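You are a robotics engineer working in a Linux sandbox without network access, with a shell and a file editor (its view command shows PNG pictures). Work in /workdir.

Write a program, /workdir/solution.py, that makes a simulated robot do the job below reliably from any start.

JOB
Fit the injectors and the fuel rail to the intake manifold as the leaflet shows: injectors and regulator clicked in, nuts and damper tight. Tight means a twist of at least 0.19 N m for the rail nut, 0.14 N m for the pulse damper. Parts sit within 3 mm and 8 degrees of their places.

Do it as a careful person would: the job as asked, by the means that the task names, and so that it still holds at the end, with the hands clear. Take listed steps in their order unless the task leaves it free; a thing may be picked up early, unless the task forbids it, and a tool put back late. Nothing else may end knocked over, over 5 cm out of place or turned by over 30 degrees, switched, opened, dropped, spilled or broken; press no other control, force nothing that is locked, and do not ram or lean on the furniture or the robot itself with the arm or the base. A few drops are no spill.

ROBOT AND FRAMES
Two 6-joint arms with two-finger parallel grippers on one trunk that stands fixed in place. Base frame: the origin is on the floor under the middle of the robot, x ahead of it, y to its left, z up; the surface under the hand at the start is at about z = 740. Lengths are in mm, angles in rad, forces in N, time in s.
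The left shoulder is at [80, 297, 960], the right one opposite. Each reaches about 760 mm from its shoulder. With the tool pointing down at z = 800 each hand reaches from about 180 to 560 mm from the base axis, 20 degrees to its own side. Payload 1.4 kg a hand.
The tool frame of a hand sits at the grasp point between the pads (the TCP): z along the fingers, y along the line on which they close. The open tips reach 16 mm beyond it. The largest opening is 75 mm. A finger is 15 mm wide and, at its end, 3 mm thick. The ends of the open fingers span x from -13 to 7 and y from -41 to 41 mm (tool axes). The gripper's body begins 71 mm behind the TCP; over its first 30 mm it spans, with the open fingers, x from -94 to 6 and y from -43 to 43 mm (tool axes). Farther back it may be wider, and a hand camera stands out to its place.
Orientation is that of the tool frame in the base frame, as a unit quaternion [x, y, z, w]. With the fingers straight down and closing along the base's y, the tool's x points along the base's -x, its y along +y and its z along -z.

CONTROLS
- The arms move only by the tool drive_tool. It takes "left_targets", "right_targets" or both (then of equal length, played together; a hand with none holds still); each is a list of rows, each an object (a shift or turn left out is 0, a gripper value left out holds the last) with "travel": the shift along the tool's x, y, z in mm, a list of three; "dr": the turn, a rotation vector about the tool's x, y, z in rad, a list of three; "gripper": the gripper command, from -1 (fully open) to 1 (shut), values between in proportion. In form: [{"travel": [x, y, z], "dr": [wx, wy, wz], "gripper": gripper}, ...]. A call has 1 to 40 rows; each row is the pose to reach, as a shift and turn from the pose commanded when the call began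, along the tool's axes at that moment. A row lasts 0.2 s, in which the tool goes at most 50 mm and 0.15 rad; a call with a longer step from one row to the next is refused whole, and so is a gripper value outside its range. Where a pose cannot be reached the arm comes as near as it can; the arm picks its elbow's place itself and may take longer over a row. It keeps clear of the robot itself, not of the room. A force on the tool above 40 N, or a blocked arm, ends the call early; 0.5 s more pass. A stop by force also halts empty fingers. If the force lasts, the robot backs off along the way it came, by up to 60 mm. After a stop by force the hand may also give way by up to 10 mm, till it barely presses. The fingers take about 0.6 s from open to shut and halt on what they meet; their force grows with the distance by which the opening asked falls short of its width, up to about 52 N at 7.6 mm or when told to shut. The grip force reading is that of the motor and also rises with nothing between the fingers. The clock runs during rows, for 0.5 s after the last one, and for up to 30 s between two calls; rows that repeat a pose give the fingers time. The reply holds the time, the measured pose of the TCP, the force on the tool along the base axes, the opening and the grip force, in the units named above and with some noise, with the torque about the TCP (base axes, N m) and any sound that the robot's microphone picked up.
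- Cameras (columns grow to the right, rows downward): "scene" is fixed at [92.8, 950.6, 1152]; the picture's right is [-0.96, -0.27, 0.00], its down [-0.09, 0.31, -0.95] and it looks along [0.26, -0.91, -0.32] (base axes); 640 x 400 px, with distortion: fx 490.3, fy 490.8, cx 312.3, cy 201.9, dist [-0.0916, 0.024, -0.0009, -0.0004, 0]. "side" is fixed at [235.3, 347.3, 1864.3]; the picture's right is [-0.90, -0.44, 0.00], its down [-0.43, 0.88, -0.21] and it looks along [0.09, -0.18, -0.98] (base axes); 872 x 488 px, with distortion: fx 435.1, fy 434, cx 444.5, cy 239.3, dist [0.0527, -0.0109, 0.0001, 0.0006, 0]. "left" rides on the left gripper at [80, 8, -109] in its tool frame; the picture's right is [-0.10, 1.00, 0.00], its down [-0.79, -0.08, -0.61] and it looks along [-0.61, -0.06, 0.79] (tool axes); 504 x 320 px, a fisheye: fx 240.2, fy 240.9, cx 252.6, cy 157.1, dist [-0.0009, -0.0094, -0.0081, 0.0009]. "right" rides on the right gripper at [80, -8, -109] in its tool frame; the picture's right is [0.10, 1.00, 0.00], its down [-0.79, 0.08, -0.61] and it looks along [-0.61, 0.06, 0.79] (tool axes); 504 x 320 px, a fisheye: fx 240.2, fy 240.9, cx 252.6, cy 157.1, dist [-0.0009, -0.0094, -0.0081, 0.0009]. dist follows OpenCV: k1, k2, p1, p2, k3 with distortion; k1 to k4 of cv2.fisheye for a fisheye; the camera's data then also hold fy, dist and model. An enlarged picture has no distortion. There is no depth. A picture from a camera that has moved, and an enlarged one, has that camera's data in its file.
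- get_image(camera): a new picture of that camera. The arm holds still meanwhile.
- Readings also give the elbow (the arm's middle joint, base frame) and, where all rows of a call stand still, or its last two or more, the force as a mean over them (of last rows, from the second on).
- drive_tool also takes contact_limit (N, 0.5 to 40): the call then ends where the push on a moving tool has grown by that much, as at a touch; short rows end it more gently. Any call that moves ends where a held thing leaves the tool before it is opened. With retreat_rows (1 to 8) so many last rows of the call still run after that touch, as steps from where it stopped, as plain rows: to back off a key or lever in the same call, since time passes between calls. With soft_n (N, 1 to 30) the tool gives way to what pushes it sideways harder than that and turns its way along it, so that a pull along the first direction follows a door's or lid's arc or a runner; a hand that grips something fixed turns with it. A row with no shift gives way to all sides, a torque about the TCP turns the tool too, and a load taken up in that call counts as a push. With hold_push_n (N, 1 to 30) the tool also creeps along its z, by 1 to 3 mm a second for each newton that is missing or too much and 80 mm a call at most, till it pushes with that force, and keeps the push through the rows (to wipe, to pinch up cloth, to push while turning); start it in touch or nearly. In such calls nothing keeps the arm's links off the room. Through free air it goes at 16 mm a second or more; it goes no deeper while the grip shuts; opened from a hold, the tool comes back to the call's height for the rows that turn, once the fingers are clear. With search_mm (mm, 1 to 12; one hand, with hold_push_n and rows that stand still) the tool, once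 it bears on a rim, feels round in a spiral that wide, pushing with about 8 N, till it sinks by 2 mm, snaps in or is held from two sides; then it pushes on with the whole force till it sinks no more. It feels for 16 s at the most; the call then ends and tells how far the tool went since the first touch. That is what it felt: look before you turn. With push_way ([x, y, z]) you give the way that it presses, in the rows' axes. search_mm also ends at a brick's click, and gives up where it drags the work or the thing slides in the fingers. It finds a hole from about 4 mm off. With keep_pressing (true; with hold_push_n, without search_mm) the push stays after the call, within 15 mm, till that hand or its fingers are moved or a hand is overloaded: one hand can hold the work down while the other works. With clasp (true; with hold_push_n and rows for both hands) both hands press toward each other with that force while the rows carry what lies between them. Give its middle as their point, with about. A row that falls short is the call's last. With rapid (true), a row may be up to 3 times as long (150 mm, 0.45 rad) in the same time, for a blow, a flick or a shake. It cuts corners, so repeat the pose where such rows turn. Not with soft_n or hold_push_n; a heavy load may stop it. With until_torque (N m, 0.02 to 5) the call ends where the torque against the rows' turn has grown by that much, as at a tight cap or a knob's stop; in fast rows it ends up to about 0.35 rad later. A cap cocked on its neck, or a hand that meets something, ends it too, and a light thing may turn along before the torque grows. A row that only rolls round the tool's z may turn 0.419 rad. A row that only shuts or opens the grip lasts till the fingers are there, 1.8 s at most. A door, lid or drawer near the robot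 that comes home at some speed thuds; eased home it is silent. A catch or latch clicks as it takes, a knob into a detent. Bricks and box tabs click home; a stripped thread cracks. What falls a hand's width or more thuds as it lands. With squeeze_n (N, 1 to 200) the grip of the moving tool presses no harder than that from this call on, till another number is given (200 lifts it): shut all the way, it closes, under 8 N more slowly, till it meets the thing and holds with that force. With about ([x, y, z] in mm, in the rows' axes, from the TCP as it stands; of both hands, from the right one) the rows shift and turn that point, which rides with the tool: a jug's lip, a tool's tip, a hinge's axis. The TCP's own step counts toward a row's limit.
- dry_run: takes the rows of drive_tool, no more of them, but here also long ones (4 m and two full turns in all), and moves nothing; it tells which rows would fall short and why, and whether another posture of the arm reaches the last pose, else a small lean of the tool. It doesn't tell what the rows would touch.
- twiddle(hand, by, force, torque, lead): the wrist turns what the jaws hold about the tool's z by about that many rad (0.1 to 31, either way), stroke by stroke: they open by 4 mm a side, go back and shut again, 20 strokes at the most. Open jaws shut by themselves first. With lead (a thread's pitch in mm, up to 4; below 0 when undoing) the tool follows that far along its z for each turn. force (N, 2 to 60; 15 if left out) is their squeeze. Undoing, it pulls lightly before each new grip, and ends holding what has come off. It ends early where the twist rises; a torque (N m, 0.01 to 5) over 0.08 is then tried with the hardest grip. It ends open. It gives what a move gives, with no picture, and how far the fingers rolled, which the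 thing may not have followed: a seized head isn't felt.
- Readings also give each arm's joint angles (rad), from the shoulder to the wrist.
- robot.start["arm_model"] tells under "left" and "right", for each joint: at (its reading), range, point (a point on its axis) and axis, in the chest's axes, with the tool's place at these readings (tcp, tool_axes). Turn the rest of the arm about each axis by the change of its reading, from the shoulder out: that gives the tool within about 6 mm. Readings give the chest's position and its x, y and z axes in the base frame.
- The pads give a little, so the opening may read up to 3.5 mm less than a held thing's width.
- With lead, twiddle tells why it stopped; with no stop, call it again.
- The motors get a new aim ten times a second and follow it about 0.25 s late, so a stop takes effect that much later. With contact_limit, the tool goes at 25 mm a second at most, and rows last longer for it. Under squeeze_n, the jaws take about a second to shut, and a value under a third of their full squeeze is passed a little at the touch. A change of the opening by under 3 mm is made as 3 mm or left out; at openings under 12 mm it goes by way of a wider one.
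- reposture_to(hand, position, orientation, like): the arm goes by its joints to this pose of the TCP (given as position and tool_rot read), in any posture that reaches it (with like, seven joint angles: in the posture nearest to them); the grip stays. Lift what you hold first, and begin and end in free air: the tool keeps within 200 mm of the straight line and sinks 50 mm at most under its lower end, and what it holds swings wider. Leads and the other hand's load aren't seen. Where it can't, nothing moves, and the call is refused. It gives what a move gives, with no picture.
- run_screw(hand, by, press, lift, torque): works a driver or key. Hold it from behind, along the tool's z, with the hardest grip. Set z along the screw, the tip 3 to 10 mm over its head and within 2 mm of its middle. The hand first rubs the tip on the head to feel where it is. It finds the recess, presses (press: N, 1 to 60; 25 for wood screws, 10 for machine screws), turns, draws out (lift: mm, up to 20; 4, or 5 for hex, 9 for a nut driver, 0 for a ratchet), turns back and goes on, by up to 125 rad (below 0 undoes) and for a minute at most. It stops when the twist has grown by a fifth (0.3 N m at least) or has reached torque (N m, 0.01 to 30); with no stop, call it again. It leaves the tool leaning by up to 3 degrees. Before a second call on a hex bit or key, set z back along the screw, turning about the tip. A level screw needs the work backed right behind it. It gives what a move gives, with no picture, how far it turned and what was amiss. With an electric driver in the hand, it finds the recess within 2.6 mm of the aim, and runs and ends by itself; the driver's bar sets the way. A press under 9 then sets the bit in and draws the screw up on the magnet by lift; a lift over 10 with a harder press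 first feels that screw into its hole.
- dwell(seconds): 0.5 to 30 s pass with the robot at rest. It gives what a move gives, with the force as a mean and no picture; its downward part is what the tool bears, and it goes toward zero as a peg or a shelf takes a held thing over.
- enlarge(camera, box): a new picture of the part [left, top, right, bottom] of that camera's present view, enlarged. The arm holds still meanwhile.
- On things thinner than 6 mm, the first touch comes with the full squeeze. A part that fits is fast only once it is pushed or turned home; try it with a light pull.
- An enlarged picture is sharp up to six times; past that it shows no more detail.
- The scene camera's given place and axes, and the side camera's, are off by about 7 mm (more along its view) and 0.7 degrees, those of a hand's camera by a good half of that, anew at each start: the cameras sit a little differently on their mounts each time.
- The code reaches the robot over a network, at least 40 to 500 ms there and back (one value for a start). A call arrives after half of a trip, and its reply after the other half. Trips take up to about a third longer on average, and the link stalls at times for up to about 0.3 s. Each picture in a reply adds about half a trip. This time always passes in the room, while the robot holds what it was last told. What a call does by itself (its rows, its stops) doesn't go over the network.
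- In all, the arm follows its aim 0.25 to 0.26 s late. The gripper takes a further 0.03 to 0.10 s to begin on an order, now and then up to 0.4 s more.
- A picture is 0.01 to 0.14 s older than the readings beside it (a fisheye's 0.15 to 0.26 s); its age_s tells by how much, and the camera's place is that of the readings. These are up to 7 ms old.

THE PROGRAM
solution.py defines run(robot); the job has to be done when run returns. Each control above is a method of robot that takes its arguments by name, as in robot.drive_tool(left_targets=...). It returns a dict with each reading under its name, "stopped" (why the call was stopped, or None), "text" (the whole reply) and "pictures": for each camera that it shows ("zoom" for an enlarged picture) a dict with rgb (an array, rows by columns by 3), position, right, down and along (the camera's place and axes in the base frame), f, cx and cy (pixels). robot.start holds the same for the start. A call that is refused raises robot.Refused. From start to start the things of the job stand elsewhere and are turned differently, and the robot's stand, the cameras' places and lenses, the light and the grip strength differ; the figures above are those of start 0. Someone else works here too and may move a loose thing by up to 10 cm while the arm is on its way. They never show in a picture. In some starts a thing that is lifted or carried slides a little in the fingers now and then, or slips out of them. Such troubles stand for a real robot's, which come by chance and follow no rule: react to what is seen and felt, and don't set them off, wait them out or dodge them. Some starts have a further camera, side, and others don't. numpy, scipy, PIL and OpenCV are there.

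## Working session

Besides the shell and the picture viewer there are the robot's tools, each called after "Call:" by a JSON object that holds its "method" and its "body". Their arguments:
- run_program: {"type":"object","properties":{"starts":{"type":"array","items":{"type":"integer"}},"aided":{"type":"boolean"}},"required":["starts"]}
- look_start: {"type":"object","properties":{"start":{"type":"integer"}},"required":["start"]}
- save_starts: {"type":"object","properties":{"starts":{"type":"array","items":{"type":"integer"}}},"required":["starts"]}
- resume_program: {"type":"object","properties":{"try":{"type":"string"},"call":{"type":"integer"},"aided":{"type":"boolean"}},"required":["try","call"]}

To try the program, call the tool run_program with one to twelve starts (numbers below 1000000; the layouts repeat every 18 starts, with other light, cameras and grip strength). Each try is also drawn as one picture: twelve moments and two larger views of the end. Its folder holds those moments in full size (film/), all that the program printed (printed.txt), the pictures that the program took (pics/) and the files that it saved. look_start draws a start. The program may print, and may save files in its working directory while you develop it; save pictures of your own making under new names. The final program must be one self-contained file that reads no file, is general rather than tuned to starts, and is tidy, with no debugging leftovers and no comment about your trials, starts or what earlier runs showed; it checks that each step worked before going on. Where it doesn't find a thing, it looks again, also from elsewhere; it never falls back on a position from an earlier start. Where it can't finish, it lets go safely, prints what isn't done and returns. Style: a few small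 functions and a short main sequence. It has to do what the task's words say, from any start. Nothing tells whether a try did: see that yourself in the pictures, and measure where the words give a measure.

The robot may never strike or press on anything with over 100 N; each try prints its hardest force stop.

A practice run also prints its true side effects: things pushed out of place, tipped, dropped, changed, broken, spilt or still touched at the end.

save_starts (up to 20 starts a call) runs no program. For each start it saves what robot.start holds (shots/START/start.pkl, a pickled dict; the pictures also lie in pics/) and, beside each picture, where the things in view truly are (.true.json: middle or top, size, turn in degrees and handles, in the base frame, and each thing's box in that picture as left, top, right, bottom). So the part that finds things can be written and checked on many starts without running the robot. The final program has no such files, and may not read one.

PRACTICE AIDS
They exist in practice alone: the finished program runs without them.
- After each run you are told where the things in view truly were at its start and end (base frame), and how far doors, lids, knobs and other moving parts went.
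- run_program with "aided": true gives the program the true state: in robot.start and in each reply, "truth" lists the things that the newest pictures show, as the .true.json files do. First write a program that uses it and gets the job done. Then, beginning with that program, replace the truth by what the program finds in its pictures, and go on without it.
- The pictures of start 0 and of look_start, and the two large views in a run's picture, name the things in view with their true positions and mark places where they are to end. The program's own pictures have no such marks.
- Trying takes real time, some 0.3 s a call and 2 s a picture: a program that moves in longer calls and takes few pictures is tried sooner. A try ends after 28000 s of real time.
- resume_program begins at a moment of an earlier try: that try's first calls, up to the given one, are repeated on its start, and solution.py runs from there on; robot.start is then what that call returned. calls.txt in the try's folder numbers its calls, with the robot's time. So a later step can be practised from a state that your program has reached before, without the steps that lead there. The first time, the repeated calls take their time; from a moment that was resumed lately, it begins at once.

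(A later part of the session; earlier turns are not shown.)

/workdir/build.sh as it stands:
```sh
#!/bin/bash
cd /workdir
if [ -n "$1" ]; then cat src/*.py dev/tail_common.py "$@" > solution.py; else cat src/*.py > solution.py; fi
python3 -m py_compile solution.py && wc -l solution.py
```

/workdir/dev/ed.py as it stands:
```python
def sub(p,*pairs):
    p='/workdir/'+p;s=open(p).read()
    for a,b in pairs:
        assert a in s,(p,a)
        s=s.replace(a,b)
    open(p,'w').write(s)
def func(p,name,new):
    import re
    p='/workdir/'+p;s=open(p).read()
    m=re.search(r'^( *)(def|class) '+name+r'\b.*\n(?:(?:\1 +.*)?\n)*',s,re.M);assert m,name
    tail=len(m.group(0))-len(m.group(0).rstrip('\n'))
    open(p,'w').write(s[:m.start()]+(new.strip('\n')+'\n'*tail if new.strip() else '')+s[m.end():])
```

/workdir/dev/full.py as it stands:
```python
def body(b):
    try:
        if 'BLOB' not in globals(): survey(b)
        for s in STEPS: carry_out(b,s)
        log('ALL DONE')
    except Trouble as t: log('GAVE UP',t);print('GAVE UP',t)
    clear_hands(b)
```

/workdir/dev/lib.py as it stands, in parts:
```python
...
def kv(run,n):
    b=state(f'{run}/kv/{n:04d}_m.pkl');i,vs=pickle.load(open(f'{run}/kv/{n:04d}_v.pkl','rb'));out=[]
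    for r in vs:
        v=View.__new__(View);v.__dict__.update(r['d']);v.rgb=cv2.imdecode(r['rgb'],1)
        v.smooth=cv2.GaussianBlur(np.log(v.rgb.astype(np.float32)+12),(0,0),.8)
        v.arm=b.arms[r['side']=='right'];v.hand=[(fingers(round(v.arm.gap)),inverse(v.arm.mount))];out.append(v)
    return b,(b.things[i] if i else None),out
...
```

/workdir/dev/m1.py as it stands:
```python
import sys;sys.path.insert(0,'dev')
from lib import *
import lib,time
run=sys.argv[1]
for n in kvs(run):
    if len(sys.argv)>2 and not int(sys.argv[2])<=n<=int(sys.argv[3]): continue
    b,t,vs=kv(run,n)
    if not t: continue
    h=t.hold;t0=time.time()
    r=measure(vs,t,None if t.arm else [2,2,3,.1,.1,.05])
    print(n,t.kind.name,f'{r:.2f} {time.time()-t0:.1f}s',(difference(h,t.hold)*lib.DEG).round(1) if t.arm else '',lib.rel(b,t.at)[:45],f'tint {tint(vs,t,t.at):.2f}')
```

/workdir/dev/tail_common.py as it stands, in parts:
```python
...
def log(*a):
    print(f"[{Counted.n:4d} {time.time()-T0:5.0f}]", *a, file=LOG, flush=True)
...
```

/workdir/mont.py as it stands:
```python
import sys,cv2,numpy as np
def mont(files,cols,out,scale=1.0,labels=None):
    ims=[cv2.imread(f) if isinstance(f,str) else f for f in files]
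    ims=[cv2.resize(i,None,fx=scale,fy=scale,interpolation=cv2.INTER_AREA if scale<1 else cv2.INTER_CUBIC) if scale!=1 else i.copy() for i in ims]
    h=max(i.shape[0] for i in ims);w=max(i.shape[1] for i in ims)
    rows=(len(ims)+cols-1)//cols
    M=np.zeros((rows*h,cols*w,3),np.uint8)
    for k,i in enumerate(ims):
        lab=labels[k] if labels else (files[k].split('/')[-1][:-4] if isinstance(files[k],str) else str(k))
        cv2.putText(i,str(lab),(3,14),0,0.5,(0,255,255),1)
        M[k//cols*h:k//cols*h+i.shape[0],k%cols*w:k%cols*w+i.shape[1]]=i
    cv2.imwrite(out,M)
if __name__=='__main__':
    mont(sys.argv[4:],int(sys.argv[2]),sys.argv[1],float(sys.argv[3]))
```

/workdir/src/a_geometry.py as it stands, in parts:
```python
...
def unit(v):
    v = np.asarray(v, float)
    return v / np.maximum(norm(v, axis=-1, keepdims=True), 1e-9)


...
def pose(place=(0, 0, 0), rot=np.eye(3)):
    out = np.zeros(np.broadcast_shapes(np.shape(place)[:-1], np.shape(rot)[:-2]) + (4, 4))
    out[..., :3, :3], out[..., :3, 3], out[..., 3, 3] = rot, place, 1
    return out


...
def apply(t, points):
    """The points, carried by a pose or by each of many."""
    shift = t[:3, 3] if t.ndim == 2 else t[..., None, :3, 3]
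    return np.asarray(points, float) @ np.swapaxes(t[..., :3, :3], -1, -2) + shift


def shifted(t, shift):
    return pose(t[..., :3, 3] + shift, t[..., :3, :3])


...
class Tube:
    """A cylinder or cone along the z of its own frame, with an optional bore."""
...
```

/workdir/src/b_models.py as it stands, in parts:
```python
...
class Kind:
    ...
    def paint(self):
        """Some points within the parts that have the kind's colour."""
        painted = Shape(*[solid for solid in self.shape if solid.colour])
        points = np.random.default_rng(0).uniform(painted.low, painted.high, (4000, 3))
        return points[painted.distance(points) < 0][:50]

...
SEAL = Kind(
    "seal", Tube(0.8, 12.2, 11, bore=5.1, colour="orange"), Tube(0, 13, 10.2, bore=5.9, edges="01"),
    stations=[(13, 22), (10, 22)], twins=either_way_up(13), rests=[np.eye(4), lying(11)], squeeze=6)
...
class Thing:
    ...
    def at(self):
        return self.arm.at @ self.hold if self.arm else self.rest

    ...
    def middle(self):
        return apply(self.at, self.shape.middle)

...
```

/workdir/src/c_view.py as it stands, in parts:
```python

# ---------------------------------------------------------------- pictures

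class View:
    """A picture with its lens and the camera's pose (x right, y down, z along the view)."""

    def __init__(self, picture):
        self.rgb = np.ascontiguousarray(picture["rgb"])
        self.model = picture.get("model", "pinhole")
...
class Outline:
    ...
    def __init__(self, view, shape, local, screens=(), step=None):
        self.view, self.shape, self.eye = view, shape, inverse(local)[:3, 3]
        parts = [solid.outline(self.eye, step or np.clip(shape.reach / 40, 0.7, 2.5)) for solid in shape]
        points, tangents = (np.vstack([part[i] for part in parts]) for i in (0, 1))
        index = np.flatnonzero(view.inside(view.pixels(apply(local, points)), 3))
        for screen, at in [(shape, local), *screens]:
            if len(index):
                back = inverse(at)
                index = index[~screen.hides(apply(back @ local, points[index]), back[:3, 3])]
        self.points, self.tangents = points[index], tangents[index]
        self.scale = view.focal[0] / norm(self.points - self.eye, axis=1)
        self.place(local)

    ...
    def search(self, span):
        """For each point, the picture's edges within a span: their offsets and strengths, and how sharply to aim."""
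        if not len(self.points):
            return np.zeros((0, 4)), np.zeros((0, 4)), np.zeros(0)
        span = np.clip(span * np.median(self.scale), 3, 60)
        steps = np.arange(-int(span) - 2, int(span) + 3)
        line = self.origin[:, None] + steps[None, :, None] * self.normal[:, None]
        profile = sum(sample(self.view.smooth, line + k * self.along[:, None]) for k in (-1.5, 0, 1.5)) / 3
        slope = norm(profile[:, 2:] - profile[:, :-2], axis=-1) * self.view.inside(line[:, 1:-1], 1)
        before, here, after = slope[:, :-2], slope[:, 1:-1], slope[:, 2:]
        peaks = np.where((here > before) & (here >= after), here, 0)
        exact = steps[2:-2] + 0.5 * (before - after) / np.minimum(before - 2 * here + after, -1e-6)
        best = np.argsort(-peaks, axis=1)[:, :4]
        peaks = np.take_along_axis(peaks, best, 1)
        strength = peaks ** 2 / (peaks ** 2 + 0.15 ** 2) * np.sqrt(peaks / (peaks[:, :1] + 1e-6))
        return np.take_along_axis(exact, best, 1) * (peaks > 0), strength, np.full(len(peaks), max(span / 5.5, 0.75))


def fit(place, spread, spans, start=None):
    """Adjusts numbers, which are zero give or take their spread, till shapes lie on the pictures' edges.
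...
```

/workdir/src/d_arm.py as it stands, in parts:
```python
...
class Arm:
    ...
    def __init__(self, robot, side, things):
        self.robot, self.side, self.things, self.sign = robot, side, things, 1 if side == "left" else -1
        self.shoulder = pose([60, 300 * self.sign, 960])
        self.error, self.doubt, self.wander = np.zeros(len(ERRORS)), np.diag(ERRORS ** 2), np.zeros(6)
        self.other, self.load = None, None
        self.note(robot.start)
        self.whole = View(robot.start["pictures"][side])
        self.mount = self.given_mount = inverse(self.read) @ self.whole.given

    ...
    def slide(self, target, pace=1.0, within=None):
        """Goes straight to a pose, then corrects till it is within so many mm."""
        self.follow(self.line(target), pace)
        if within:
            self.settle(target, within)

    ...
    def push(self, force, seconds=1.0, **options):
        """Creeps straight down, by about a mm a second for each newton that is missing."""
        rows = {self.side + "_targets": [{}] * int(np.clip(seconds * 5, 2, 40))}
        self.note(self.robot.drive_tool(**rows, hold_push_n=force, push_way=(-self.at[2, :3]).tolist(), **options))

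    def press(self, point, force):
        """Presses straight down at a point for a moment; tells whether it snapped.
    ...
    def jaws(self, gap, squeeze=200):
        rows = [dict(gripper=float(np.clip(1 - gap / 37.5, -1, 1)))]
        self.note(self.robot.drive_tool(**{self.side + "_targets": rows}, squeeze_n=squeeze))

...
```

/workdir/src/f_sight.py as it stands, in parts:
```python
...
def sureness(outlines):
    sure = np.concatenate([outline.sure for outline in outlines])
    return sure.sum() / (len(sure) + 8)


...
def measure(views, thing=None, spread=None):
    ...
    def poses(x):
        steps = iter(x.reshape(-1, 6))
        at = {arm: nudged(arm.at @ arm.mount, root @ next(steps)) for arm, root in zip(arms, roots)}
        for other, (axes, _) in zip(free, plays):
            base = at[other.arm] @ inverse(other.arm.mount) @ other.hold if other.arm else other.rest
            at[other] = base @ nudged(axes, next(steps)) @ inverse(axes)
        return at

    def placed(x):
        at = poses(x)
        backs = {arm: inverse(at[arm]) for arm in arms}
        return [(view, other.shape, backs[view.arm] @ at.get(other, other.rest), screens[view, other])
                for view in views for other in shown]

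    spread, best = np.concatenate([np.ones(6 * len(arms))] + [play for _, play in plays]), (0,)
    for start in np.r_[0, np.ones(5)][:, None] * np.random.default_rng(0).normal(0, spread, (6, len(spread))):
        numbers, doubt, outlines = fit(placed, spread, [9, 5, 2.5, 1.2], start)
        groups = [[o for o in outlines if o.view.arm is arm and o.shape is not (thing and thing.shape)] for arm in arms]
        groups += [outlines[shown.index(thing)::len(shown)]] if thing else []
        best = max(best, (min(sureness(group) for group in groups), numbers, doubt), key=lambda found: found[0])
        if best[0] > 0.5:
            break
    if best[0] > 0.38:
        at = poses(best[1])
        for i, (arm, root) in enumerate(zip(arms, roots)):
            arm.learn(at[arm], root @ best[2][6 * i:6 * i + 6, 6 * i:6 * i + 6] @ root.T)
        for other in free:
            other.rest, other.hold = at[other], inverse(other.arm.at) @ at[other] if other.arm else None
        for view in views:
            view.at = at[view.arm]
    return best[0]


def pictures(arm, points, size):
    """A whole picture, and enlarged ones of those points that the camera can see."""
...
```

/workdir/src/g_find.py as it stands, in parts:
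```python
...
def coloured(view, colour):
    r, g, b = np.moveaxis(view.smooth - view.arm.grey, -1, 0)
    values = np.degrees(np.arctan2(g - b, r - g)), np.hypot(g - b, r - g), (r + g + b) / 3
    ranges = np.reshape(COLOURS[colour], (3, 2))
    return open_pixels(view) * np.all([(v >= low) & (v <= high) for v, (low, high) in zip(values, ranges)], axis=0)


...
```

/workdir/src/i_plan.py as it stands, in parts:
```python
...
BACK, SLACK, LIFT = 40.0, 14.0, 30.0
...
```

```bash
cd /workdir && python3 - <<'E'
import sys;sys.path.insert(0,'dev')
from ed import *
sub('src/f_sight.py',('''    spread, best = np.concatenate([np.ones(6 * len(arms))] + [play for _, play in plays]), (0,)
    for start in np.r_[0, np.ones(5)][:, None] * np.random.default_rng(0).normal(0, spread, (6, len(spread))):
        numbers, doubt, outlines = fit(placed, spread, [9, 5, 2.5, 1.2], start)
        groups = [[o for o in outlines if o.view.arm is arm and o.shape is not (thing and thing.shape)] for arm in arms]
        groups += [outlines[shown.index(thing)::len(shown)]] if thing else []
        best = max(best, (min(sureness(group) for group in groups), numbers, doubt), key=lambda found: found[0])
        if best[0] > 0.5:
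            break
    if best[0] > 0.38:
''','''    def attempt(spans, start=None):
        numbers, doubt, outlines = fit(placed, spread, spans, start)
        groups = [[o for o in outlines if o.view.arm is arm and o.shape is not (thing and thing.shape)] for arm in arms]
        groups += [outlines[shown.index(thing)::len(shown)]] if thing else []
        return [sureness(group) for group in groups], numbers, doubt

    spread, wide = np.concatenate([np.ones(6 * len(arms))] + [play for _, play in plays]), [9, 5, 2.5, 1.2]
    things_still = np.where(np.arange(len(spread)) < 6 * len(arms), 1, 0.02)
    found = [attempt([1.5, 1.2], fit(placed, spread * things_still, wide[:3])[0]), attempt(wide)]
    for start in np.random.default_rng(0).normal(0, spread, (5, len(spread))):
        if max(min(sure) for sure, *_ in found) < 0.52:
            found.append(attempt(wide, start))
    sure, numbers, doubt = max(found, key=lambda one: min(one[0]) + one[0][-1])
    if min(sure) > 0.38:
'''),("at = poses(best[1])","at = poses(numbers)"),("root @ best[2][6","root @ doubt[6"),("    return best[0]\n\n\ndef pictures","    return min(sure)\n\n\ndef pictures"))
E
OMP_NUM_THREADS=1 python3 dev/m1.py runs/031_start1
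```

```text
174 seal 0.68 0.6s [ 0.9 -1.2  0.8 -1.8 -0.4  0. ] [ -2.6 133.2  59.9] z[ 0.   -0.03  1.  ] x[-1 tint 0.48
185 seal 0.66 0.6s [ 0.1 -0.1 -0.1 -0.1 -0.2  0. ] [  0.7 130.1  50.1] z[0.01 0.   1.  ] x[-1.   tint 0.48
196 seal 0.68 0.6s [ 0.1 -0.3  0.1 -0.2 -0.2 -0. ] [ -0.1 130.3  49.2] z[0.01 0.01 1.  ] x[-1.   tint 0.51
207 seal 0.64 0.6s [-0.8  0.9 -0.8  0.4  0.3  0.1] [ -0.5 130.8  47.7] z[0.   0.01 1.  ] x[-1. - tint 0.52
218 seal 0.64 0.6s [ 0.2 -0.1  0.4  1.1 -0.5 -0.4] [  0.6 132.2  48.1] z[0.01 0.02 1.  ] x[-1.   tint 0.51
231 seal 0.66 0.6s  [ -0.2 131.5  42.7] z[-0.  0.  1.] x[-1.  0.  tint 0.75
256 seal 0.66 0.6s [ 1.7  2.6  1.2  2.1 -0.5  0.1] [  -1.  -133.1   57.8] z[0.03 0.01 1.  ] x[-0 tint 0.45
267 seal 0.62 0.5s [ 0.1 -0.2 -0.   0.5 -0.6 -0.1] [   0.3 -131.6   48.3] z[0.01 0.   1.  ] x[-0 tint 0.48
278 seal 0.64 0.6s [-0.2 -1.3  2.3 -7.   6.6  0.3] [   2.6 -130.9   52.4] z[-0.17 -0.    0.99] x tint 0.37
289 seal 0.65 0.7s [ 0.1 -0.3  0.   0.1  0.1 -0. ] [   0.3 -133.1   49.6] z[0. 0. 1.] x[-0.71  0 tint 0.44
300 seal 0.63 0.7s [-1.5 -0.2  2.5 -9.9 10.4 -0.2] [   1.4 -132.8   52. ] z[-0.25  0.01  0.97] x tint 0.32
313 seal 0.66 0.6s  [   7.5 -131.8   47.3] z[-0.6  -0.02  0.8 ] x tint 0.60
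348 seal 0.65 0.6s [ 0.8  1.4  2.4  0.8 -0.1 -0.1] [  -0.2 -128.6   62.4] z[ 0.   -0.01  1.  ] x tint 0.79
359 seal 0.67 0.5s [ 0.2  0.3  0.3  0.9 -0.4  0. ] [   0.6 -130.9   54.1] z[ 0.   -0.02  1.  ] x tint 0.77
370 seal 0.60 0.6s [ 0.1  0.1  0.2  0.1 -0.1  0. ] [   0.1 -131.5   50.7] z[-0. -0.  1.] x[0.71  tint 0.75
381 seal 0.56 0.6s [-1.  -1.7  0.5 -5.8  3.8  0.2] [  -0.7 -132.3   49.2] z[-0.02  0.12  0.99] x tint 0.69
392 seal 0.58 0.5s [ 0.8  1.2 -1.1  5.3 -4.6  0.1] [  -0.2 -130.3   47.4] z[ 0.01 -0.12  0.99] x tint 0.71
403 seal 0.62 0.6s [-0.9 -1.4  0.4 -4.5  3.8  0. ] [  -0.  -131.2   51.6] z[-0.01  0.1   1.  ] x tint 0.69
416 seal 0.67 0.6s  [   0.4 -131.4   44.3] z[-0.05 -0.14  0.99] x tint 0.85
428 seal 0.68 0.5s  [   0.2 -132.2   42.9] z[ 0.01 -0.01  1.  ] x tint 0.82
456 seal 0.65 0.7s [ 0.8  2.1  1.   0.8  0.2 -0.1] [ -3.3 -45.   60.4] z[0.01 0.01 1.  ] x[-0.87 tint 0.42
467 seal 0.61 0.6s [-0.1 -0.1 -0.1 -0.1 -0.9  0.1] [  0.9 -42.2  50.7] z[ 0.02 -0.01  1.  ] x[-0 tint 0.41
478 seal 0.63 0.7s [-0.7 -0.1 -0.2 -1.9  2.3  0. ] [  3.1 -43.3  52. ] z[-0.05 -0.01  1.  ] x[-0 tint 0.43
487 seal 0.62 0.6s [-0.   0.1 -0.1  0.6 -0.5 -0. ] [  1.  -45.6  49.3] z[0.01 0.01 1.  ] x[-0.86 tint 0.39
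498 seal 0.61 0.7s [-0.2  0.  -0.1  0.5  0.1 -0. ] [  1.1 -44.6  49.9] z[-0.    0.01  1.  ] x[-0 tint 0.38
513 seal 0.63 0.6s  [  0.8 -44.   44.3] z[-0.16  0.01  0.99] x[-0 tint 0.84
529 seal 0.43 2.1s  [  7.8 -41.7  39.3] z[-0.59 -0.03  0.81] x[-0 tint 0.43
545 seal 0.50 1.9s  [  2.4 -44.1  36.7] z[-0.27  0.04  0.96] x[-0 tint 0.00
582 seal 0.60 0.7s [ 1.9 -2.1  1.  -0.9 -1.2  0. ] [-2.8 43.1 56.7] z[0.02 0.   1.  ] x[-0.71 -0 tint 0.63
593 seal 0.58 0.7s [-0.6  0.1  0.1  2.9  3.5  0. ] [ 0.7 41.6 53.1] z[-0.07 -0.01  1.  ] x[-0.71 tint 0.58
604 seal 0.59 0.6s [-0.2  0.3  0.3  3.6  3.1 -0. ] [ 1.1 43.4 52.8] z[-0.08  0.01  1.  ] x[-0.71 tint 0.58
615 seal 0.59 0.6s [-1.6  0.   0.   1.7  5.2  0.2] [ 3.7 45.7 51.2] z[-0.09 -0.04  0.99] x[-0.7  tint 0.56
625 seal 0.59 0.7s [0.3 0.6 0.2 2.8 2.5 0.1] [-0.1 42.1 49.5] z[-0.07  0.01  1.  ] x[-0.71 tint 0.57
638 seal 0.67 0.7s  [ 0.2 43.7 42.4] z[0.01 0.   1.  ] x[-0.72 -0 tint 0.78
```

```bash
cd /workdir && cat > /tmp/t.py <<'E'
import sys;sys.path.insert(0,'dev')
from lib import *
ims=[]
for n in (267,381,487,593,513):
    b,t,vs=kv('runs/031_start1',n)
    col=[]
    for v in vs[1::2]:
        im=v.rgb[...,::-1].copy();m=coloured(v,'orange')>.5
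        e=m^ndimage.binary_erosion(m,iterations=2);im[e]=(0,255,0)
        col.append(cv2.resize(im[100:420,100:420],(300,300)))
    ims.append(np.vstack(col))
cv2.imwrite('/tmp/m.png',np.hstack(ims))
E
python3 /tmp/t.py
```

```text
(no output)
```

View /tmp/m.png

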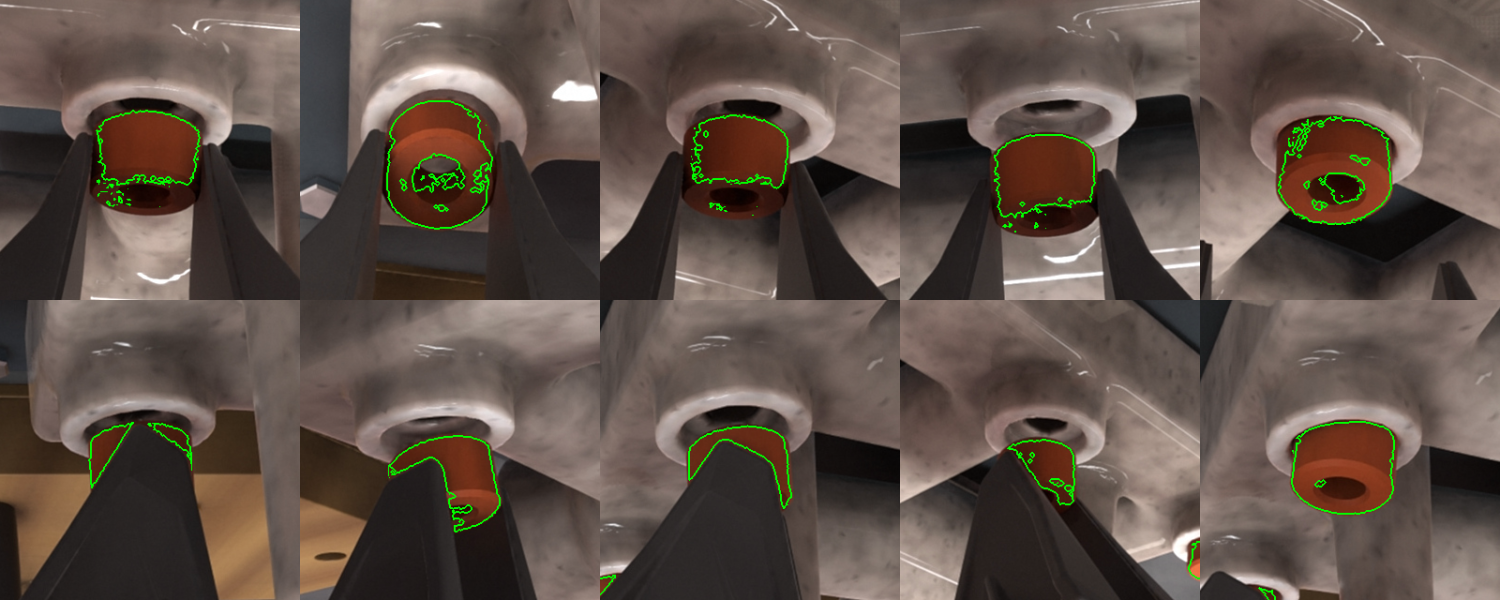

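```bash
cd /workdir && python3 - <<'E'
import sys;sys.path.insert(0,'dev')
from ed import *
sub('src/c_view.py',('''        self.points, self.tangents = points[index], tangents[index]
''','''        self.points, self.tangents = points[index], tangents[index]
        self.paint = np.repeat([PAINTS.get(solid.colour, 0 * X) for solid in shape], [len(part[0]) for part in parts], 0)[index]
'''),('''        peaks = np.where((here > before) & (here >= after), here, 0)
''','''        tinge = ndimage.maximum_filter1d(((profile - self.view.arm.grey) * self.paint[:, None]).sum(-1), 7)[:, 2:-2]
        painted = np.where(self.paint.any(1)[:, None], np.clip(tinge / 0.2 - 0.5, 0.05, 1), 1)
        peaks = np.where((here > before) & (here >= after), here * painted, 0)
'''),('''# ---------------------------------------------------------------- pictures

''','''# ---------------------------------------------------------------- pictures

# An edge of a strongly coloured part shows that colour on one side: these weigh red, green and blue for it.
PAINTS = {"orange": [0.85, -0.3, -0.55], "green": [-0.85, 1.4, -0.55], "red": [1.0, -0.9, -0.1]}


'''))
sub('src/d_arm.py',("self.other, self.load = None, None","self.other, self.load, self.grey = None, None, np.zeros(3)"))
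sub('src/b_models.py',('''Tube(0, 13, 10.2, bore=5.9, edges="01"),''','''Tube(0, 13, 10.2, bore=5.9, colour="orange", edges="01"),'''))
E
OMP_NUM_THREADS=1 python3 dev/m1.py runs/031_start1
```

```text
174 seal 0.68 0.5s [ 0.9 -1.1  0.7 -1.8 -0.1  0.4] [ -2.5 133.1  60. ] z[-0.   -0.03  1.  ] x[-1 tint 0.47
185 seal 0.65 0.6s [ 0.1 -0.  -0.1 -0.1 -0.1  0. ] [  0.8 130.1  50.1] z[0. 0. 1.] x[-1. -0.  0. tint 0.47
196 seal 0.68 0.6s [ 0.1 -0.3  0.1 -0.2 -0.2 -0. ] [ -0.1 130.3  49.2] z[0.01 0.01 1.  ] x[-1.   tint 0.50
207 seal 0.65 0.6s [-0.  -0.  -0.  -0.  -0.4 -0.1] [ -1.7 132.6  49.4] z[ 0.02 -0.01  1.  ] x[-1 tint 0.50
218 seal 0.67 0.6s [ 0.1 -0.   0.3  1.1 -0.1 -0.5] [  0.6 132.3  48.4] z[0.01 0.01 1.  ] x[-1.   tint 0.48
231 seal 0.66 0.6s  [ -0.1 131.5  42.7] z[-0.  0.  1.] x[-1.  0.  tint 0.74
256 seal 0.65 0.6s [ 1.7  2.5  1.2  2.  -0.6  0.1] [  -1.  -133.    57.8] z[0.03 0.01 1.  ] x[-0 tint 0.44
267 seal 0.62 0.6s [ 0.1 -0.3  0.  -0.1 -0.6 -0. ] [   0.3 -131.6   48.7] z[ 0.01 -0.01  1.  ] x tint 0.42
278 seal 0.63 0.6s [-0.4 -1.1  2.3 -6.5  7.   0.2] [   2.6 -131.2   52.3] z[-0.17  0.01  0.99] x tint 0.33
289 seal 0.65 0.6s [ 0.1 -0.4  0.   0.  -0.  -0.1] [   0.3 -133.    49.6] z[0. 0. 1.] x[-0.71  0 tint 0.43
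300 seal 0.62 0.7s [-1.5 -0.3  2.4 -9.9 10.2 -0.1] [   1.4 -132.7   51.9] z[-0.25  0.01  0.97] x tint 0.30
313 seal 0.68 1.4s  [   7.7 -131.8   47.4] z[-0.61 -0.02  0.79] x tint 0.61
348 seal 0.64 0.6s [ 0.8  1.4  2.3  0.7 -0.1 -0.1] [  -0.1 -128.7   62.4] z[ 0.   -0.01  1.  ] x tint 0.78
359 seal 0.67 0.5s [ 0.2  0.3  0.3  0.9 -0.3 -0. ] [   0.6 -130.9   54.1] z[ 0.   -0.01  1.  ] x tint 0.76
370 seal 0.60 0.5s [ 0.1  0.   0.2  0.1 -0.1  0. ] [   0.2 -131.5   50.7] z[-0. -0.  1.] x[0.71  tint 0.74
381 seal 0.63 0.7s [-0.7 -0.9  1.7 -4.5  5.2 -0.1] [  -1.1 -130.8   52. ] z[0.01 0.12 0.99] x[ 0 tint 0.72
392 seal 0.60 0.5s [ 0.2  0.1  0.5 -0.1 -0.1  0. ] [   0.1 -130.9   50.5] z[-0.01  0.    1.  ] x tint 0.73
403 seal 0.62 0.5s [-0.9 -1.5  0.3 -4.5  4.   0. ] [  -0.  -131.3   51.6] z[-0.01  0.1   1.  ] x tint 0.69
416 seal 0.67 0.6s  [   0.4 -131.4   44.3] z[-0.05 -0.14  0.99] x tint 0.82
428 seal 0.68 0.6s  [   0.2 -132.2   42.9] z[ 0.01 -0.01  1.  ] x tint 0.80
456 seal 0.65 0.6s [ 0.9  2.1  1.   0.7 -0.  -0.1] [ -3.3 -44.9  60.4] z[0.01 0.01 1.  ] x[-0.87 tint 0.40
467 seal 0.60 0.6s [-0.1 -0.1 -0.1  0.1 -0.7  0.1] [  1.  -42.3  50.7] z[ 0.01 -0.01  1.  ] x[-0 tint 0.38
478 seal 0.63 0.6s [-0.6 -0.2 -0.2 -2.   2.1  0.1] [  3.1 -43.2  52. ] z[-0.05 -0.01  1.  ] x[-0 tint 0.41
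487 seal 0.61 0.7s [-0.2  0.1 -0.1  0.8 -0.3 -0. ] [  1.1 -45.7  49.3] z[0.01 0.01 1.  ] x[-0.86 tint 0.38
498 seal 0.60 0.7s [-0.2  0.  -0.1  0.5  0.  -0. ] [  1.1 -44.6  49.9] z[-0.    0.01  1.  ] x[-0 tint 0.37
513 seal 0.63 0.7s  [  0.8 -44.   44.3] z[-0.15  0.01  0.99] x[-0 tint 0.85
529 seal 0.40 2.0s  [  5.8 -41.9  39.5] z[-0.47 -0.01  0.88] x[-0 tint 0.50
545 seal 0.13 2.0s  [  4.4 -42.   39.6] z[-0.4  -0.06  0.92] x[-0 tint 0.00
582 seal 0.59 0.7s [ 2.  -2.   1.  -0.8 -1.4  0. ] [-2.8 43.  56.7] z[0.02 0.01 1.  ] x[-0.71 -0 tint 0.59
593 seal 0.57 0.7s [-0.5  0.2  0.1  3.   3.1 -0. ] [ 0.7 41.4 53.1] z[-0.07  0.    1.  ] x[-0.71 tint 0.55
604 seal 0.57 0.7s [-0.2  0.4  0.3  3.8  2.9 -0.1] [ 1.2 43.4 52.8] z[-0.08  0.01  1.  ] x[-0.71 tint 0.54
615 seal 0.57 0.7s [-1.5  0.1  0.   1.8  5.   0.2] [ 3.6 45.6 51.3] z[-0.09 -0.04  0.99] x[-0.7  tint 0.54
625 seal 0.57 0.7s [-0.2  0.6  0.1  2.6  2.6  0. ] [ 0.2 42.5 49.4] z[-0.07  0.    1.  ] x[-0.71 tint 0.53
638 seal 0.67 0.7s  [ 0.2 43.7 42.4] z[0.01 0.   1.  ] x[-0.72 -0 tint 0.78
```

```bash
cd /workdir && python3 - <<'E'
import sys;sys.path.insert(0,'dev')
from ed import *
func('src/l_job.py','press_flat','''
def press_flat(arm, thing):
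    """Presses with both fingertips on a ring that sits askew, a little toward its high side."""
    up = thing.at[:3, 2] * np.sign(thing.at[2, 2])
    point = thing.middle + up * thing.shape.middle[2] - 3 * unit(up * [1, 1, 0])
    tips = apply(arm.at, [[-5, 0, 15.5], [7, 0, 15.5]])
    lowest = tips[0] + (tips[1] - tips[0]) * np.clip(0.5 + (tips[0, 2] - tips[1, 2]) / 3, 0, 1)
    arm.jaws(13)
    arm.slide(shifted(arm.at, point + 4 * Z - lowest), 0.5, 0.8)
    arm.push(3, 2)
    arm.press(point, 9)
    arm.push(1)
    arm.slide(arm.at @ pose(-Z * BACK), 0.6)
    arm.jaws(40)
''')
E
./build.sh dev/trace.py dev/full.py
```

```text
2128 solution.py
```

Call:
{"method": "run_program", "body": {"starts": [1,3,4,6], "aided": true}}

```text
start 1: the program ran to its end; ended at 1116 s after 721 calls; force stops 6, the hardest at 46 N; side effects: fr seal3 is still touched; picture: runs/032_start1/film.png
truly, at the start (base frame, mm): injector seal middle [406.0, 260.0, 772.0], turned -82.0 degrees; injector seal middle [434.0, 231.0, 772.0], turned -82.0 degrees; injector seal middle [415.0, 196.0, 772.0], turned -82.0 degrees; injector seal middle [443.0, 168.0, 772.0], turned -82.0 degrees; rail spacer middle [495.0, -345.0, 783.0], turned -95.0 degrees; rail spacer middle [491.0, -395.0, 783.0], turned -95.0 degrees; fuel rail middle [400.0, -143.0, 777.0], turned -93.0 degrees; fuel injector middle [647.0, 308.0, 749.0], turned -150.0 degrees; fuel injector middle [648.0, 103.0, 753.0], turned 64.0 degrees; fuel injector middle [541.0, 126.0, 749.0], turned -96.0 degrees; fuel injector middle [619.0, 198.0, 749.0], turned 154.0 degrees; rail nut middle [555.0, -350.0, 771.0], turned -95.0 degrees; rail nut middle [551.0, -399.0, 771.0], turned -95.0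 degrees; pressure regulator middle [544.0, -523.0, 758.0], turned 27.0 degrees; pulse damper middle [517.0, -440.0, 781.0], turned -95.0 degrees; rail rest middle [385.0, -142.0, 754.0], turned -93.0 degrees
truly, at the end (base frame, mm): injector seal middle [406.0, 260.0, 772.0], turned -82.0 degrees; injector seal middle [434.0, 231.0, 772.0], turned -82.0 degrees; injector seal middle [514.0, -16.0, 787.0], turned 164.0 degrees; injector seal middle [531.0, 60.0, 806.0], turned -152.0 degrees; rail spacer middle [495.0, -345.0, 783.0], turned -95.0 degrees; rail spacer middle [491.0, -395.0, 783.0], turned -95.0 degrees; fuel rail middle [400.0, -143.0, 777.0], turned -93.0 degrees; fuel injector middle [647.0, 308.0, 749.0], turned -150.0 degrees; fuel injector middle [648.0, 103.0, 753.0], turned 64.0 degrees; fuel injector middle [541.0, 126.0, 749.0], turned -96.0 degrees; fuel injector middle [619.0, 198.0, 749.0], turned 154.0 degrees; rail nut middle [555.0, -350.0, 771.0], turned -95.0 degrees; rail nut middle [551.0, -399.0, 771.0], turned -95.0 degrees; pressure regulator middle [544.0, -523.0, 758.0], turned 27.0 degrees; pulse damper middle [517.0, -440.0, 781.0], turned -95.0 degrees; injector rack middle [497.0, 223.0, 753.0], turned -82.0 degrees
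Trouble: the left arm was stopped on its way.
Trouble: the left arm was stopped on its way.
Trouble: the left arm was stopped on its way.
Trouble: the left arm was stopped on its way.
Trouble: the left arm was stopped on its way.
Trouble: the left arm was stopped on its way.
GAVE UP the left arm was stopped on its way

start 3: the program ran to its end; ended at 1988 s after 1556 calls; force stops 1, the hardest at 42 N; side effects: none; picture: runs/032_start3/film.png
truly, at the start (base frame, mm): injector seal middle [292.0, 249.0, 772.0], turned -90.0 degrees; injector seal middle [315.0, 217.0, 772.0], turned -90.0 degrees; injector seal middle [291.0, 185.0, 772.0], turned -90.0 degrees; injector seal middle [315.0, 153.0, 772.0], turned -90.0 degrees; rail spacer middle [393.0, -436.0, 783.0], turned -67.0 degrees; rail spacer middle [412.0, -482.0, 783.0], turned -67.0 degrees; fuel rail middle [316.0, -67.0, 777.0], turned -92.0 degrees; fuel injector middle [606.0, 303.0, 749.0], turned -21.0 degrees; fuel injector middle [443.0, 336.0, 749.0], turned -158.0 degrees; fuel injector middle [538.0, 180.0, 749.0], turned 179.0 degrees; fuel injector middle [437.0, 109.0, 753.0], turned 69.0 degrees; rail nut middle [448.0, -413.0, 771.0], turned -67.0 degrees; rail nut middle [468.0, -459.0, 771.0], turned -67.0 degrees; pressure regulator middle [283.0, -328.0, 758.0], turned 69.0 degrees; pulse damper middle [457.0, -510.0, 781.0], turned -67.0 degrees; rail rest middle [302.0, -66.0, 754.0], turned -92.0 degrees
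truly, at the end (base frame, mm): injector seal middle [425.0, -232.0, 789.0], turned 180.0 degrees; injector seal middle [425.0, -56.0, 789.0], turned 116.0 degrees; injector seal middle [425.0, -144.0, 789.0], turned 44.0 degrees; injector seal middle [425.0, 32.0, 789.0], turned -7.0 degrees; rail spacer middle [452.0, -188.0, 855.0], turned 14.0 degrees; rail spacer middle [452.0, -12.0, 855.0], turned -7.0 degrees; fuel rail middle [440.0, -100.0, 867.0], turned -90.0 degrees; fuel injector middle [417.0, 32.0, 818.0], turned -88.0 degrees; fuel injector middle [417.0, -234.0, 817.0], turned -80.0 degrees; fuel injector middle [416.0, -56.0, 818.0], turned -94.0 degrees; fuel injector middle [417.0, -146.0, 817.0], turned -79.0 degrees; rail nut middle [451.0, -188.0, 883.0], turned -65.0 degrees; rail nut middle [493.0, -175.0, 751.0], turned 42.0 degrees; pressure regulator middle [283.0, -328.0, 758.0], turned 69.0 degrees; pulse damper middle [457.0, -510.0, 781.0], turned -67.0 degrees; number three inlet cap middle [383.0, 460.0, 762.0], turned -90.0 degrees
Trouble: the seal does not sit in its place.
Trouble: the right arm was stopped on its way.
Trouble: the rail does not sit in its place.
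Trouble: the rail does not sit in its place.
Trouble: the right arm was stopped on its way.
Trouble: there is no way to bring the nut to its place.
Trouble: there is no way to bring the nut to its place.
Trouble: there is no way to bring the nut to its place.
Trouble: there is no way to bring the nut to its place.
Trouble: there is no way to bring the nut to its place.
Trouble: there is no way to bring the nut to its place.
Trouble: there is no way to bring the nut to its place.
Trouble: there is no way to bring the nut to its place.
GAVE UP there is no way to bring the nut to its place

start 4: the program ran to its end; ended at 910 s after 812 calls; force stops 2, the hardest at 40 N; side effects: none; picture: runs/032_start4/film.png
truly, at the start (base frame, mm): injector seal middle [390.0, 298.0, 772.0], turned -90.0 degrees; injector seal middle [414.0, 266.0, 772.0], turned -90.0 degrees; injector seal middle [390.0, 234.0, 772.0], turned -90.0 degrees; injector seal middle [414.0, 202.0, 772.0], turned -90.0 degrees; rail spacer middle [373.0, -301.0, 783.0], turned -90.0 degrees; rail spacer middle [373.0, -351.0, 783.0], turned -90.0 degrees; fuel rail middle [381.0, -31.0, 777.0], turned -92.0 degrees; fuel injector middle [519.0, 142.0, 755.0], turned -32.0 degrees; fuel injector middle [429.0, 426.0, 749.0], turned 141.0 degrees; fuel injector middle [316.0, 235.0, 749.0], turned -1.0 degrees; fuel injector middle [542.0, 391.0, 749.0], turned 132.0 degrees; rail nut middle [433.0, -301.0, 771.0], turned -90.0 degrees; rail nut middle [433.0, -351.0, 771.0], turned -90.0 degrees; pressure regulator middle [483.0, -472.0, 758.0], turned -4.0 degrees; pulse damper middle [402.0, -394.0, 781.0], turned -90.0 degrees; rail rest middle [367.0, -31.0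, 754.0], turned -92.0 degrees
truly, at the end (base frame, mm): injector seal middle [308.0, 139.0, 746.0], turned -101.0 degrees; injector seal middle [475.0, -182.0, 789.0], turned 116.0 degrees; injector seal middle [475.0, -6.0, 789.0], turned -147.0 degrees; injector seal middle [475.0, 82.0, 789.0], turned 25.0 degrees; rail spacer middle [373.0, -301.0, 783.0], turned -90.0 degrees; rail spacer middle [373.0, -351.0, 783.0], turned -90.0 degrees; fuel rail middle [386.0, -33.0, 777.0], turned -94.0 degrees; fuel injector middle [519.0, 142.0, 755.0], turned -32.0 degrees; fuel injector middle [429.0, 426.0, 749.0], turned 141.0 degrees; fuel injector middle [316.0, 235.0, 749.0], turned -1.0 degrees; fuel injector middle [542.0, 391.0, 749.0], turned 132.0 degrees; rail nut middle [433.0, -301.0, 771.0], turned -90.0 degrees; rail nut middle [433.0, -351.0, 771.0], turned -90.0 degrees; pressure regulator middle [483.0, -472.0, 758.0], turned -4.0 degrees; pulse damper middle [402.0, -394.0, 781.0], turned -90.0 degrees; yellow nut driver middle [517.0, -388.0, 808.0], turned -90.0 degrees
Trouble: the seal is not where it was.
Trouble: the seal does not sit in its place.
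Trouble: the left arm was stopped on its way.
Trouble: the left arm was stopped on its way.
Trouble: there is no way to bring the seal to its place.
Trouble: there is no way to bring the seal to its place.
Trouble: there is no way to bring the seal to its place.
Trouble: there is no way to bring the seal to its place.
Trouble: there is no way to bring the seal to its place.
GAVE UP there is no way to bring the seal to its place

start 6: the program ran to its end; ended at 776 s after 413 calls; force stops 1, the hardest at 40 N; side effects: none; picture: runs/032_start6/film.png
truly, at the start (base frame, mm): injector seal middle [390.0, 298.0, 772.0], turned -90.0 degrees; injector seal middle [414.0, 266.0, 772.0], turned -90.0 degrees; injector seal middle [390.0, 234.0, 772.0], turned -90.0 degrees; injector seal middle [414.0, 202.0, 772.0], turned -90.0 degrees; rail spacer middle [500.0, -377.0, 783.0], turned -67.0 degrees; rail spacer middle [520.0, -423.0, 783.0], turned -67.0 degrees; fuel rail middle [330.0, -15.0, 777.0], turned -89.0 degrees; fuel injector middle [470.0, 150.0, 753.0], turned 95.0 degrees; fuel injector middle [358.0, 396.0, 749.0], turned 44.0 degrees; fuel injector middle [606.0, 299.0, 749.0], turned -130.0 degrees; fuel injector middle [468.0, 374.0, 749.0], turned -117.0 degrees; rail nut middle [555.0, -353.0, 771.0], turned -67.0 degrees; rail nut middle [575.0, -399.0, 771.0], turned -67.0 degrees; pressure regulator middle [301.0, -367.0, 758.0], turned 151.0 degrees; pulse damper middle [564.0, -450.0, 781.0], turned -67.0 degrees; rail rest middle [316.0, -15.0, 754.0], turned -89.0 degrees
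truly, at the end (base frame, mm): injector seal middle [376.0, 132.0, 746.0], turned -14.0 degrees; injector seal middle [376.0, 131.0, 759.0], turned -109.0 degrees; injector seal middle [390.0, 234.0, 772.0], turned -90.0 degrees; injector seal middle [414.0, 202.0, 772.0], turned -90.0 degrees; rail spacer middle [500.0, -377.0, 783.0], turned -67.0 degrees; rail spacer middle [520.0, -423.0, 783.0], turned -67.0 degrees; fuel rail middle [330.0, -15.0, 777.0], turned -89.0 degrees; fuel injector middle [470.0, 150.0, 753.0], turned 95.0 degrees; fuel injector middle [358.0, 396.0, 749.0], turned 44.0 degrees; fuel injector middle [606.0, 299.0, 749.0], turned -130.0 degrees; fuel injector middle [468.0, 374.0, 749.0], turned -117.0 degrees; rail nut middle [555.0, -353.0, 771.0], turned -67.0 degrees; rail nut middle [575.0, -399.0, 771.0], turned -67.0 degrees; pressure regulator middle [301.0, -367.0, 758.0], turned 151.0 degrees; pulse damper middle [564.0, -450.0, 781.0], turned -67.0 degrees; number three inlet cap middle [433.0, 510.0, 762.0], turned -90.0 degrees
Trouble: the seal does not sit in its place.
Trouble: the left arm was stopped on its way.
Trouble: there is no way to bring the seal to its place.
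Trouble: there is no way to bring the seal to its place.
Trouble: there is no way to bring the seal to its place.
Trouble: there is no way to bring the seal to its place.
Trouble: there is no way to bring the seal to its place.
Trouble: there is no way to bring the seal to its place.
Trouble: there is no way to bring the seal to its place.
GAVE UP there is no way to bring the seal to its place
```

```bash
cd /workdir; cat > dev/lg.sh <<'E'
#!/bin/bash
# lg.sh run from to : log lines between calls
awk -v a=$2 -v b=$3 '{n=substr($0,2,4)+0; if(n>=a&&n<=b) print}' /workdir/runs/$1/log.txt | sed -E 's/^\[ *([0-9]+) +[0-9]+\]/\1/; s/ x\[[^]]*\]//g; s/ +/ /g; s/\[ /[/g' | cut -c1-${4:-190}
E
chmod +x dev/lg.sh; for s in 1 4 6; do echo == $s; dev/lg.sh 032_start$s 0 9999 | grep -E "SURVEY|TROUBLE|PRESS_FLAT|FITTED|LOOK_FOR|PUT_AWAY|SET_DOWN|!!" | grep -v "no way" | head -16; done
```

```text
== 1
130 SURVEY {'rail rest': 0} [537.21 -97.02 740. ]
247 !! drive_tool stopped in row 1 (left hand): the force on the tool passed its limit at 41 N (the readings are from after the stop); the commanded pose is now the measured one {} ['stops s
247 TROUBLE the left arm was stopped on its way <follow <slide <line_up <enter <fit_part <carry_out
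274 !! drive_tool stopped in row 1 (left hand): the force on the tool passed its limit at 46 N (the readings are from after the stop); the commanded pose is now the measured one {} ['stops s
274 TROUBLE the left arm was stopped on its way <follow <settle <slide <line_up <enter <fit_part <carry_out
302 !! drive_tool stopped in row 1 (left hand): the force on the tool passed its limit at 42 N (the readings are from after the stop); the commanded pose is now the measured one {} ['stops s
302 TROUBLE the left arm was stopped on its way <follow <settle <slide <line_up <enter <fit_part <carry_out
329 !! drive_tool stopped in row 1 (left hand): the force on the tool passed its limit at 46 N (the readings are from after the stop); the commanded pose is now the measured one {} ['stops s
329 TROUBLE the left arm was stopped on its way <follow <settle <slide <line_up <enter <fit_part <carry_out
412 !! drive_tool stopped in row 1 (left hand): the held thing left the tool; the commanded pose is now the measured one {} ['stops so far: 4, the hardest at 46 N', 'stopped in row 1 (left h
412 TROUBLE the left arm was stopped on its way <follow <settle <slide <line_up <enter <fit_part <carry_out
418 LOOK_FOR seal [556.67 81.2 801.89]
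717 !! drive_tool stopped in row 9 (left hand): the force on the tool passed its limit at 45 N (the readings are from after the stop); the commanded pose is now the measured one {} ['stops s
717 TROUBLE the left arm was stopped on its way <follow <slide <line_up <enter <fit_part <carry_out
719 !! drive_tool stopped in row 1 (left hand): the arm was blocked (hand on something outside); the commanded pose is now the measured one {} ['the left forearm leant on something, up to 5 
719 PUT_AWAY left
== 4
144 SURVEY {'spacer': 1} [474.52 -44.48 740. ]
198 FITTED seal 289s
204 TROUBLE the seal is not where it was <look <grip <pick_up <fetch <fit_part <carry_out
208 LOOK_FOR seal [382.92 240.65 769.31]
330 PRESS_FLAT left
345 PRESS_FLAT left
359 PRESS_FLAT left
368 TROUBLE the seal does not sit in its place <fit_part <carry_out
479 !! drive_tool stopped in row 1 (left hand): the force on the tool passed its limit at 40 N (the readings are from after the stop); the commanded pose is now the measured one {} ['stops s
479 TROUBLE the left arm was stopped on its way <follow <settle <slide <line_up <enter <fit_part <carry_out
484 SET_DOWN left [-150. 66. 0.] z[0. 0. 1.]
603 FITTED seal 690s
779 !! drive_tool stopped in row 1 (left hand): the force on the tool passed its limit at 40 N (the readings are from after the stop); the commanded pose is now the measured one {} ['stops s
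779 TROUBLE the left arm was stopped on its way <follow <settle <slide <line_up <enter <fit_part <carry_out
804 PUT_AWAY left
== 6
127 SURVEY {} [476.6 -50.56 740. ]
179 PRESS_FLAT left
194 PRESS_FLAT left
211 PRESS_FLAT left
219 TROUBLE the seal does not sit in its place <fit_part <carry_out
370 !! drive_tool stopped in row 1 (left hand): the force on the tool passed its limit at 40 N (the readings are from after the stop); the commanded pose is now the measured one {} ['stops s
370 TROUBLE the left arm was stopped on its way <follow <settle <slide <line_up <enter <fit_part <carry_out
405 PUT_AWAY left
```

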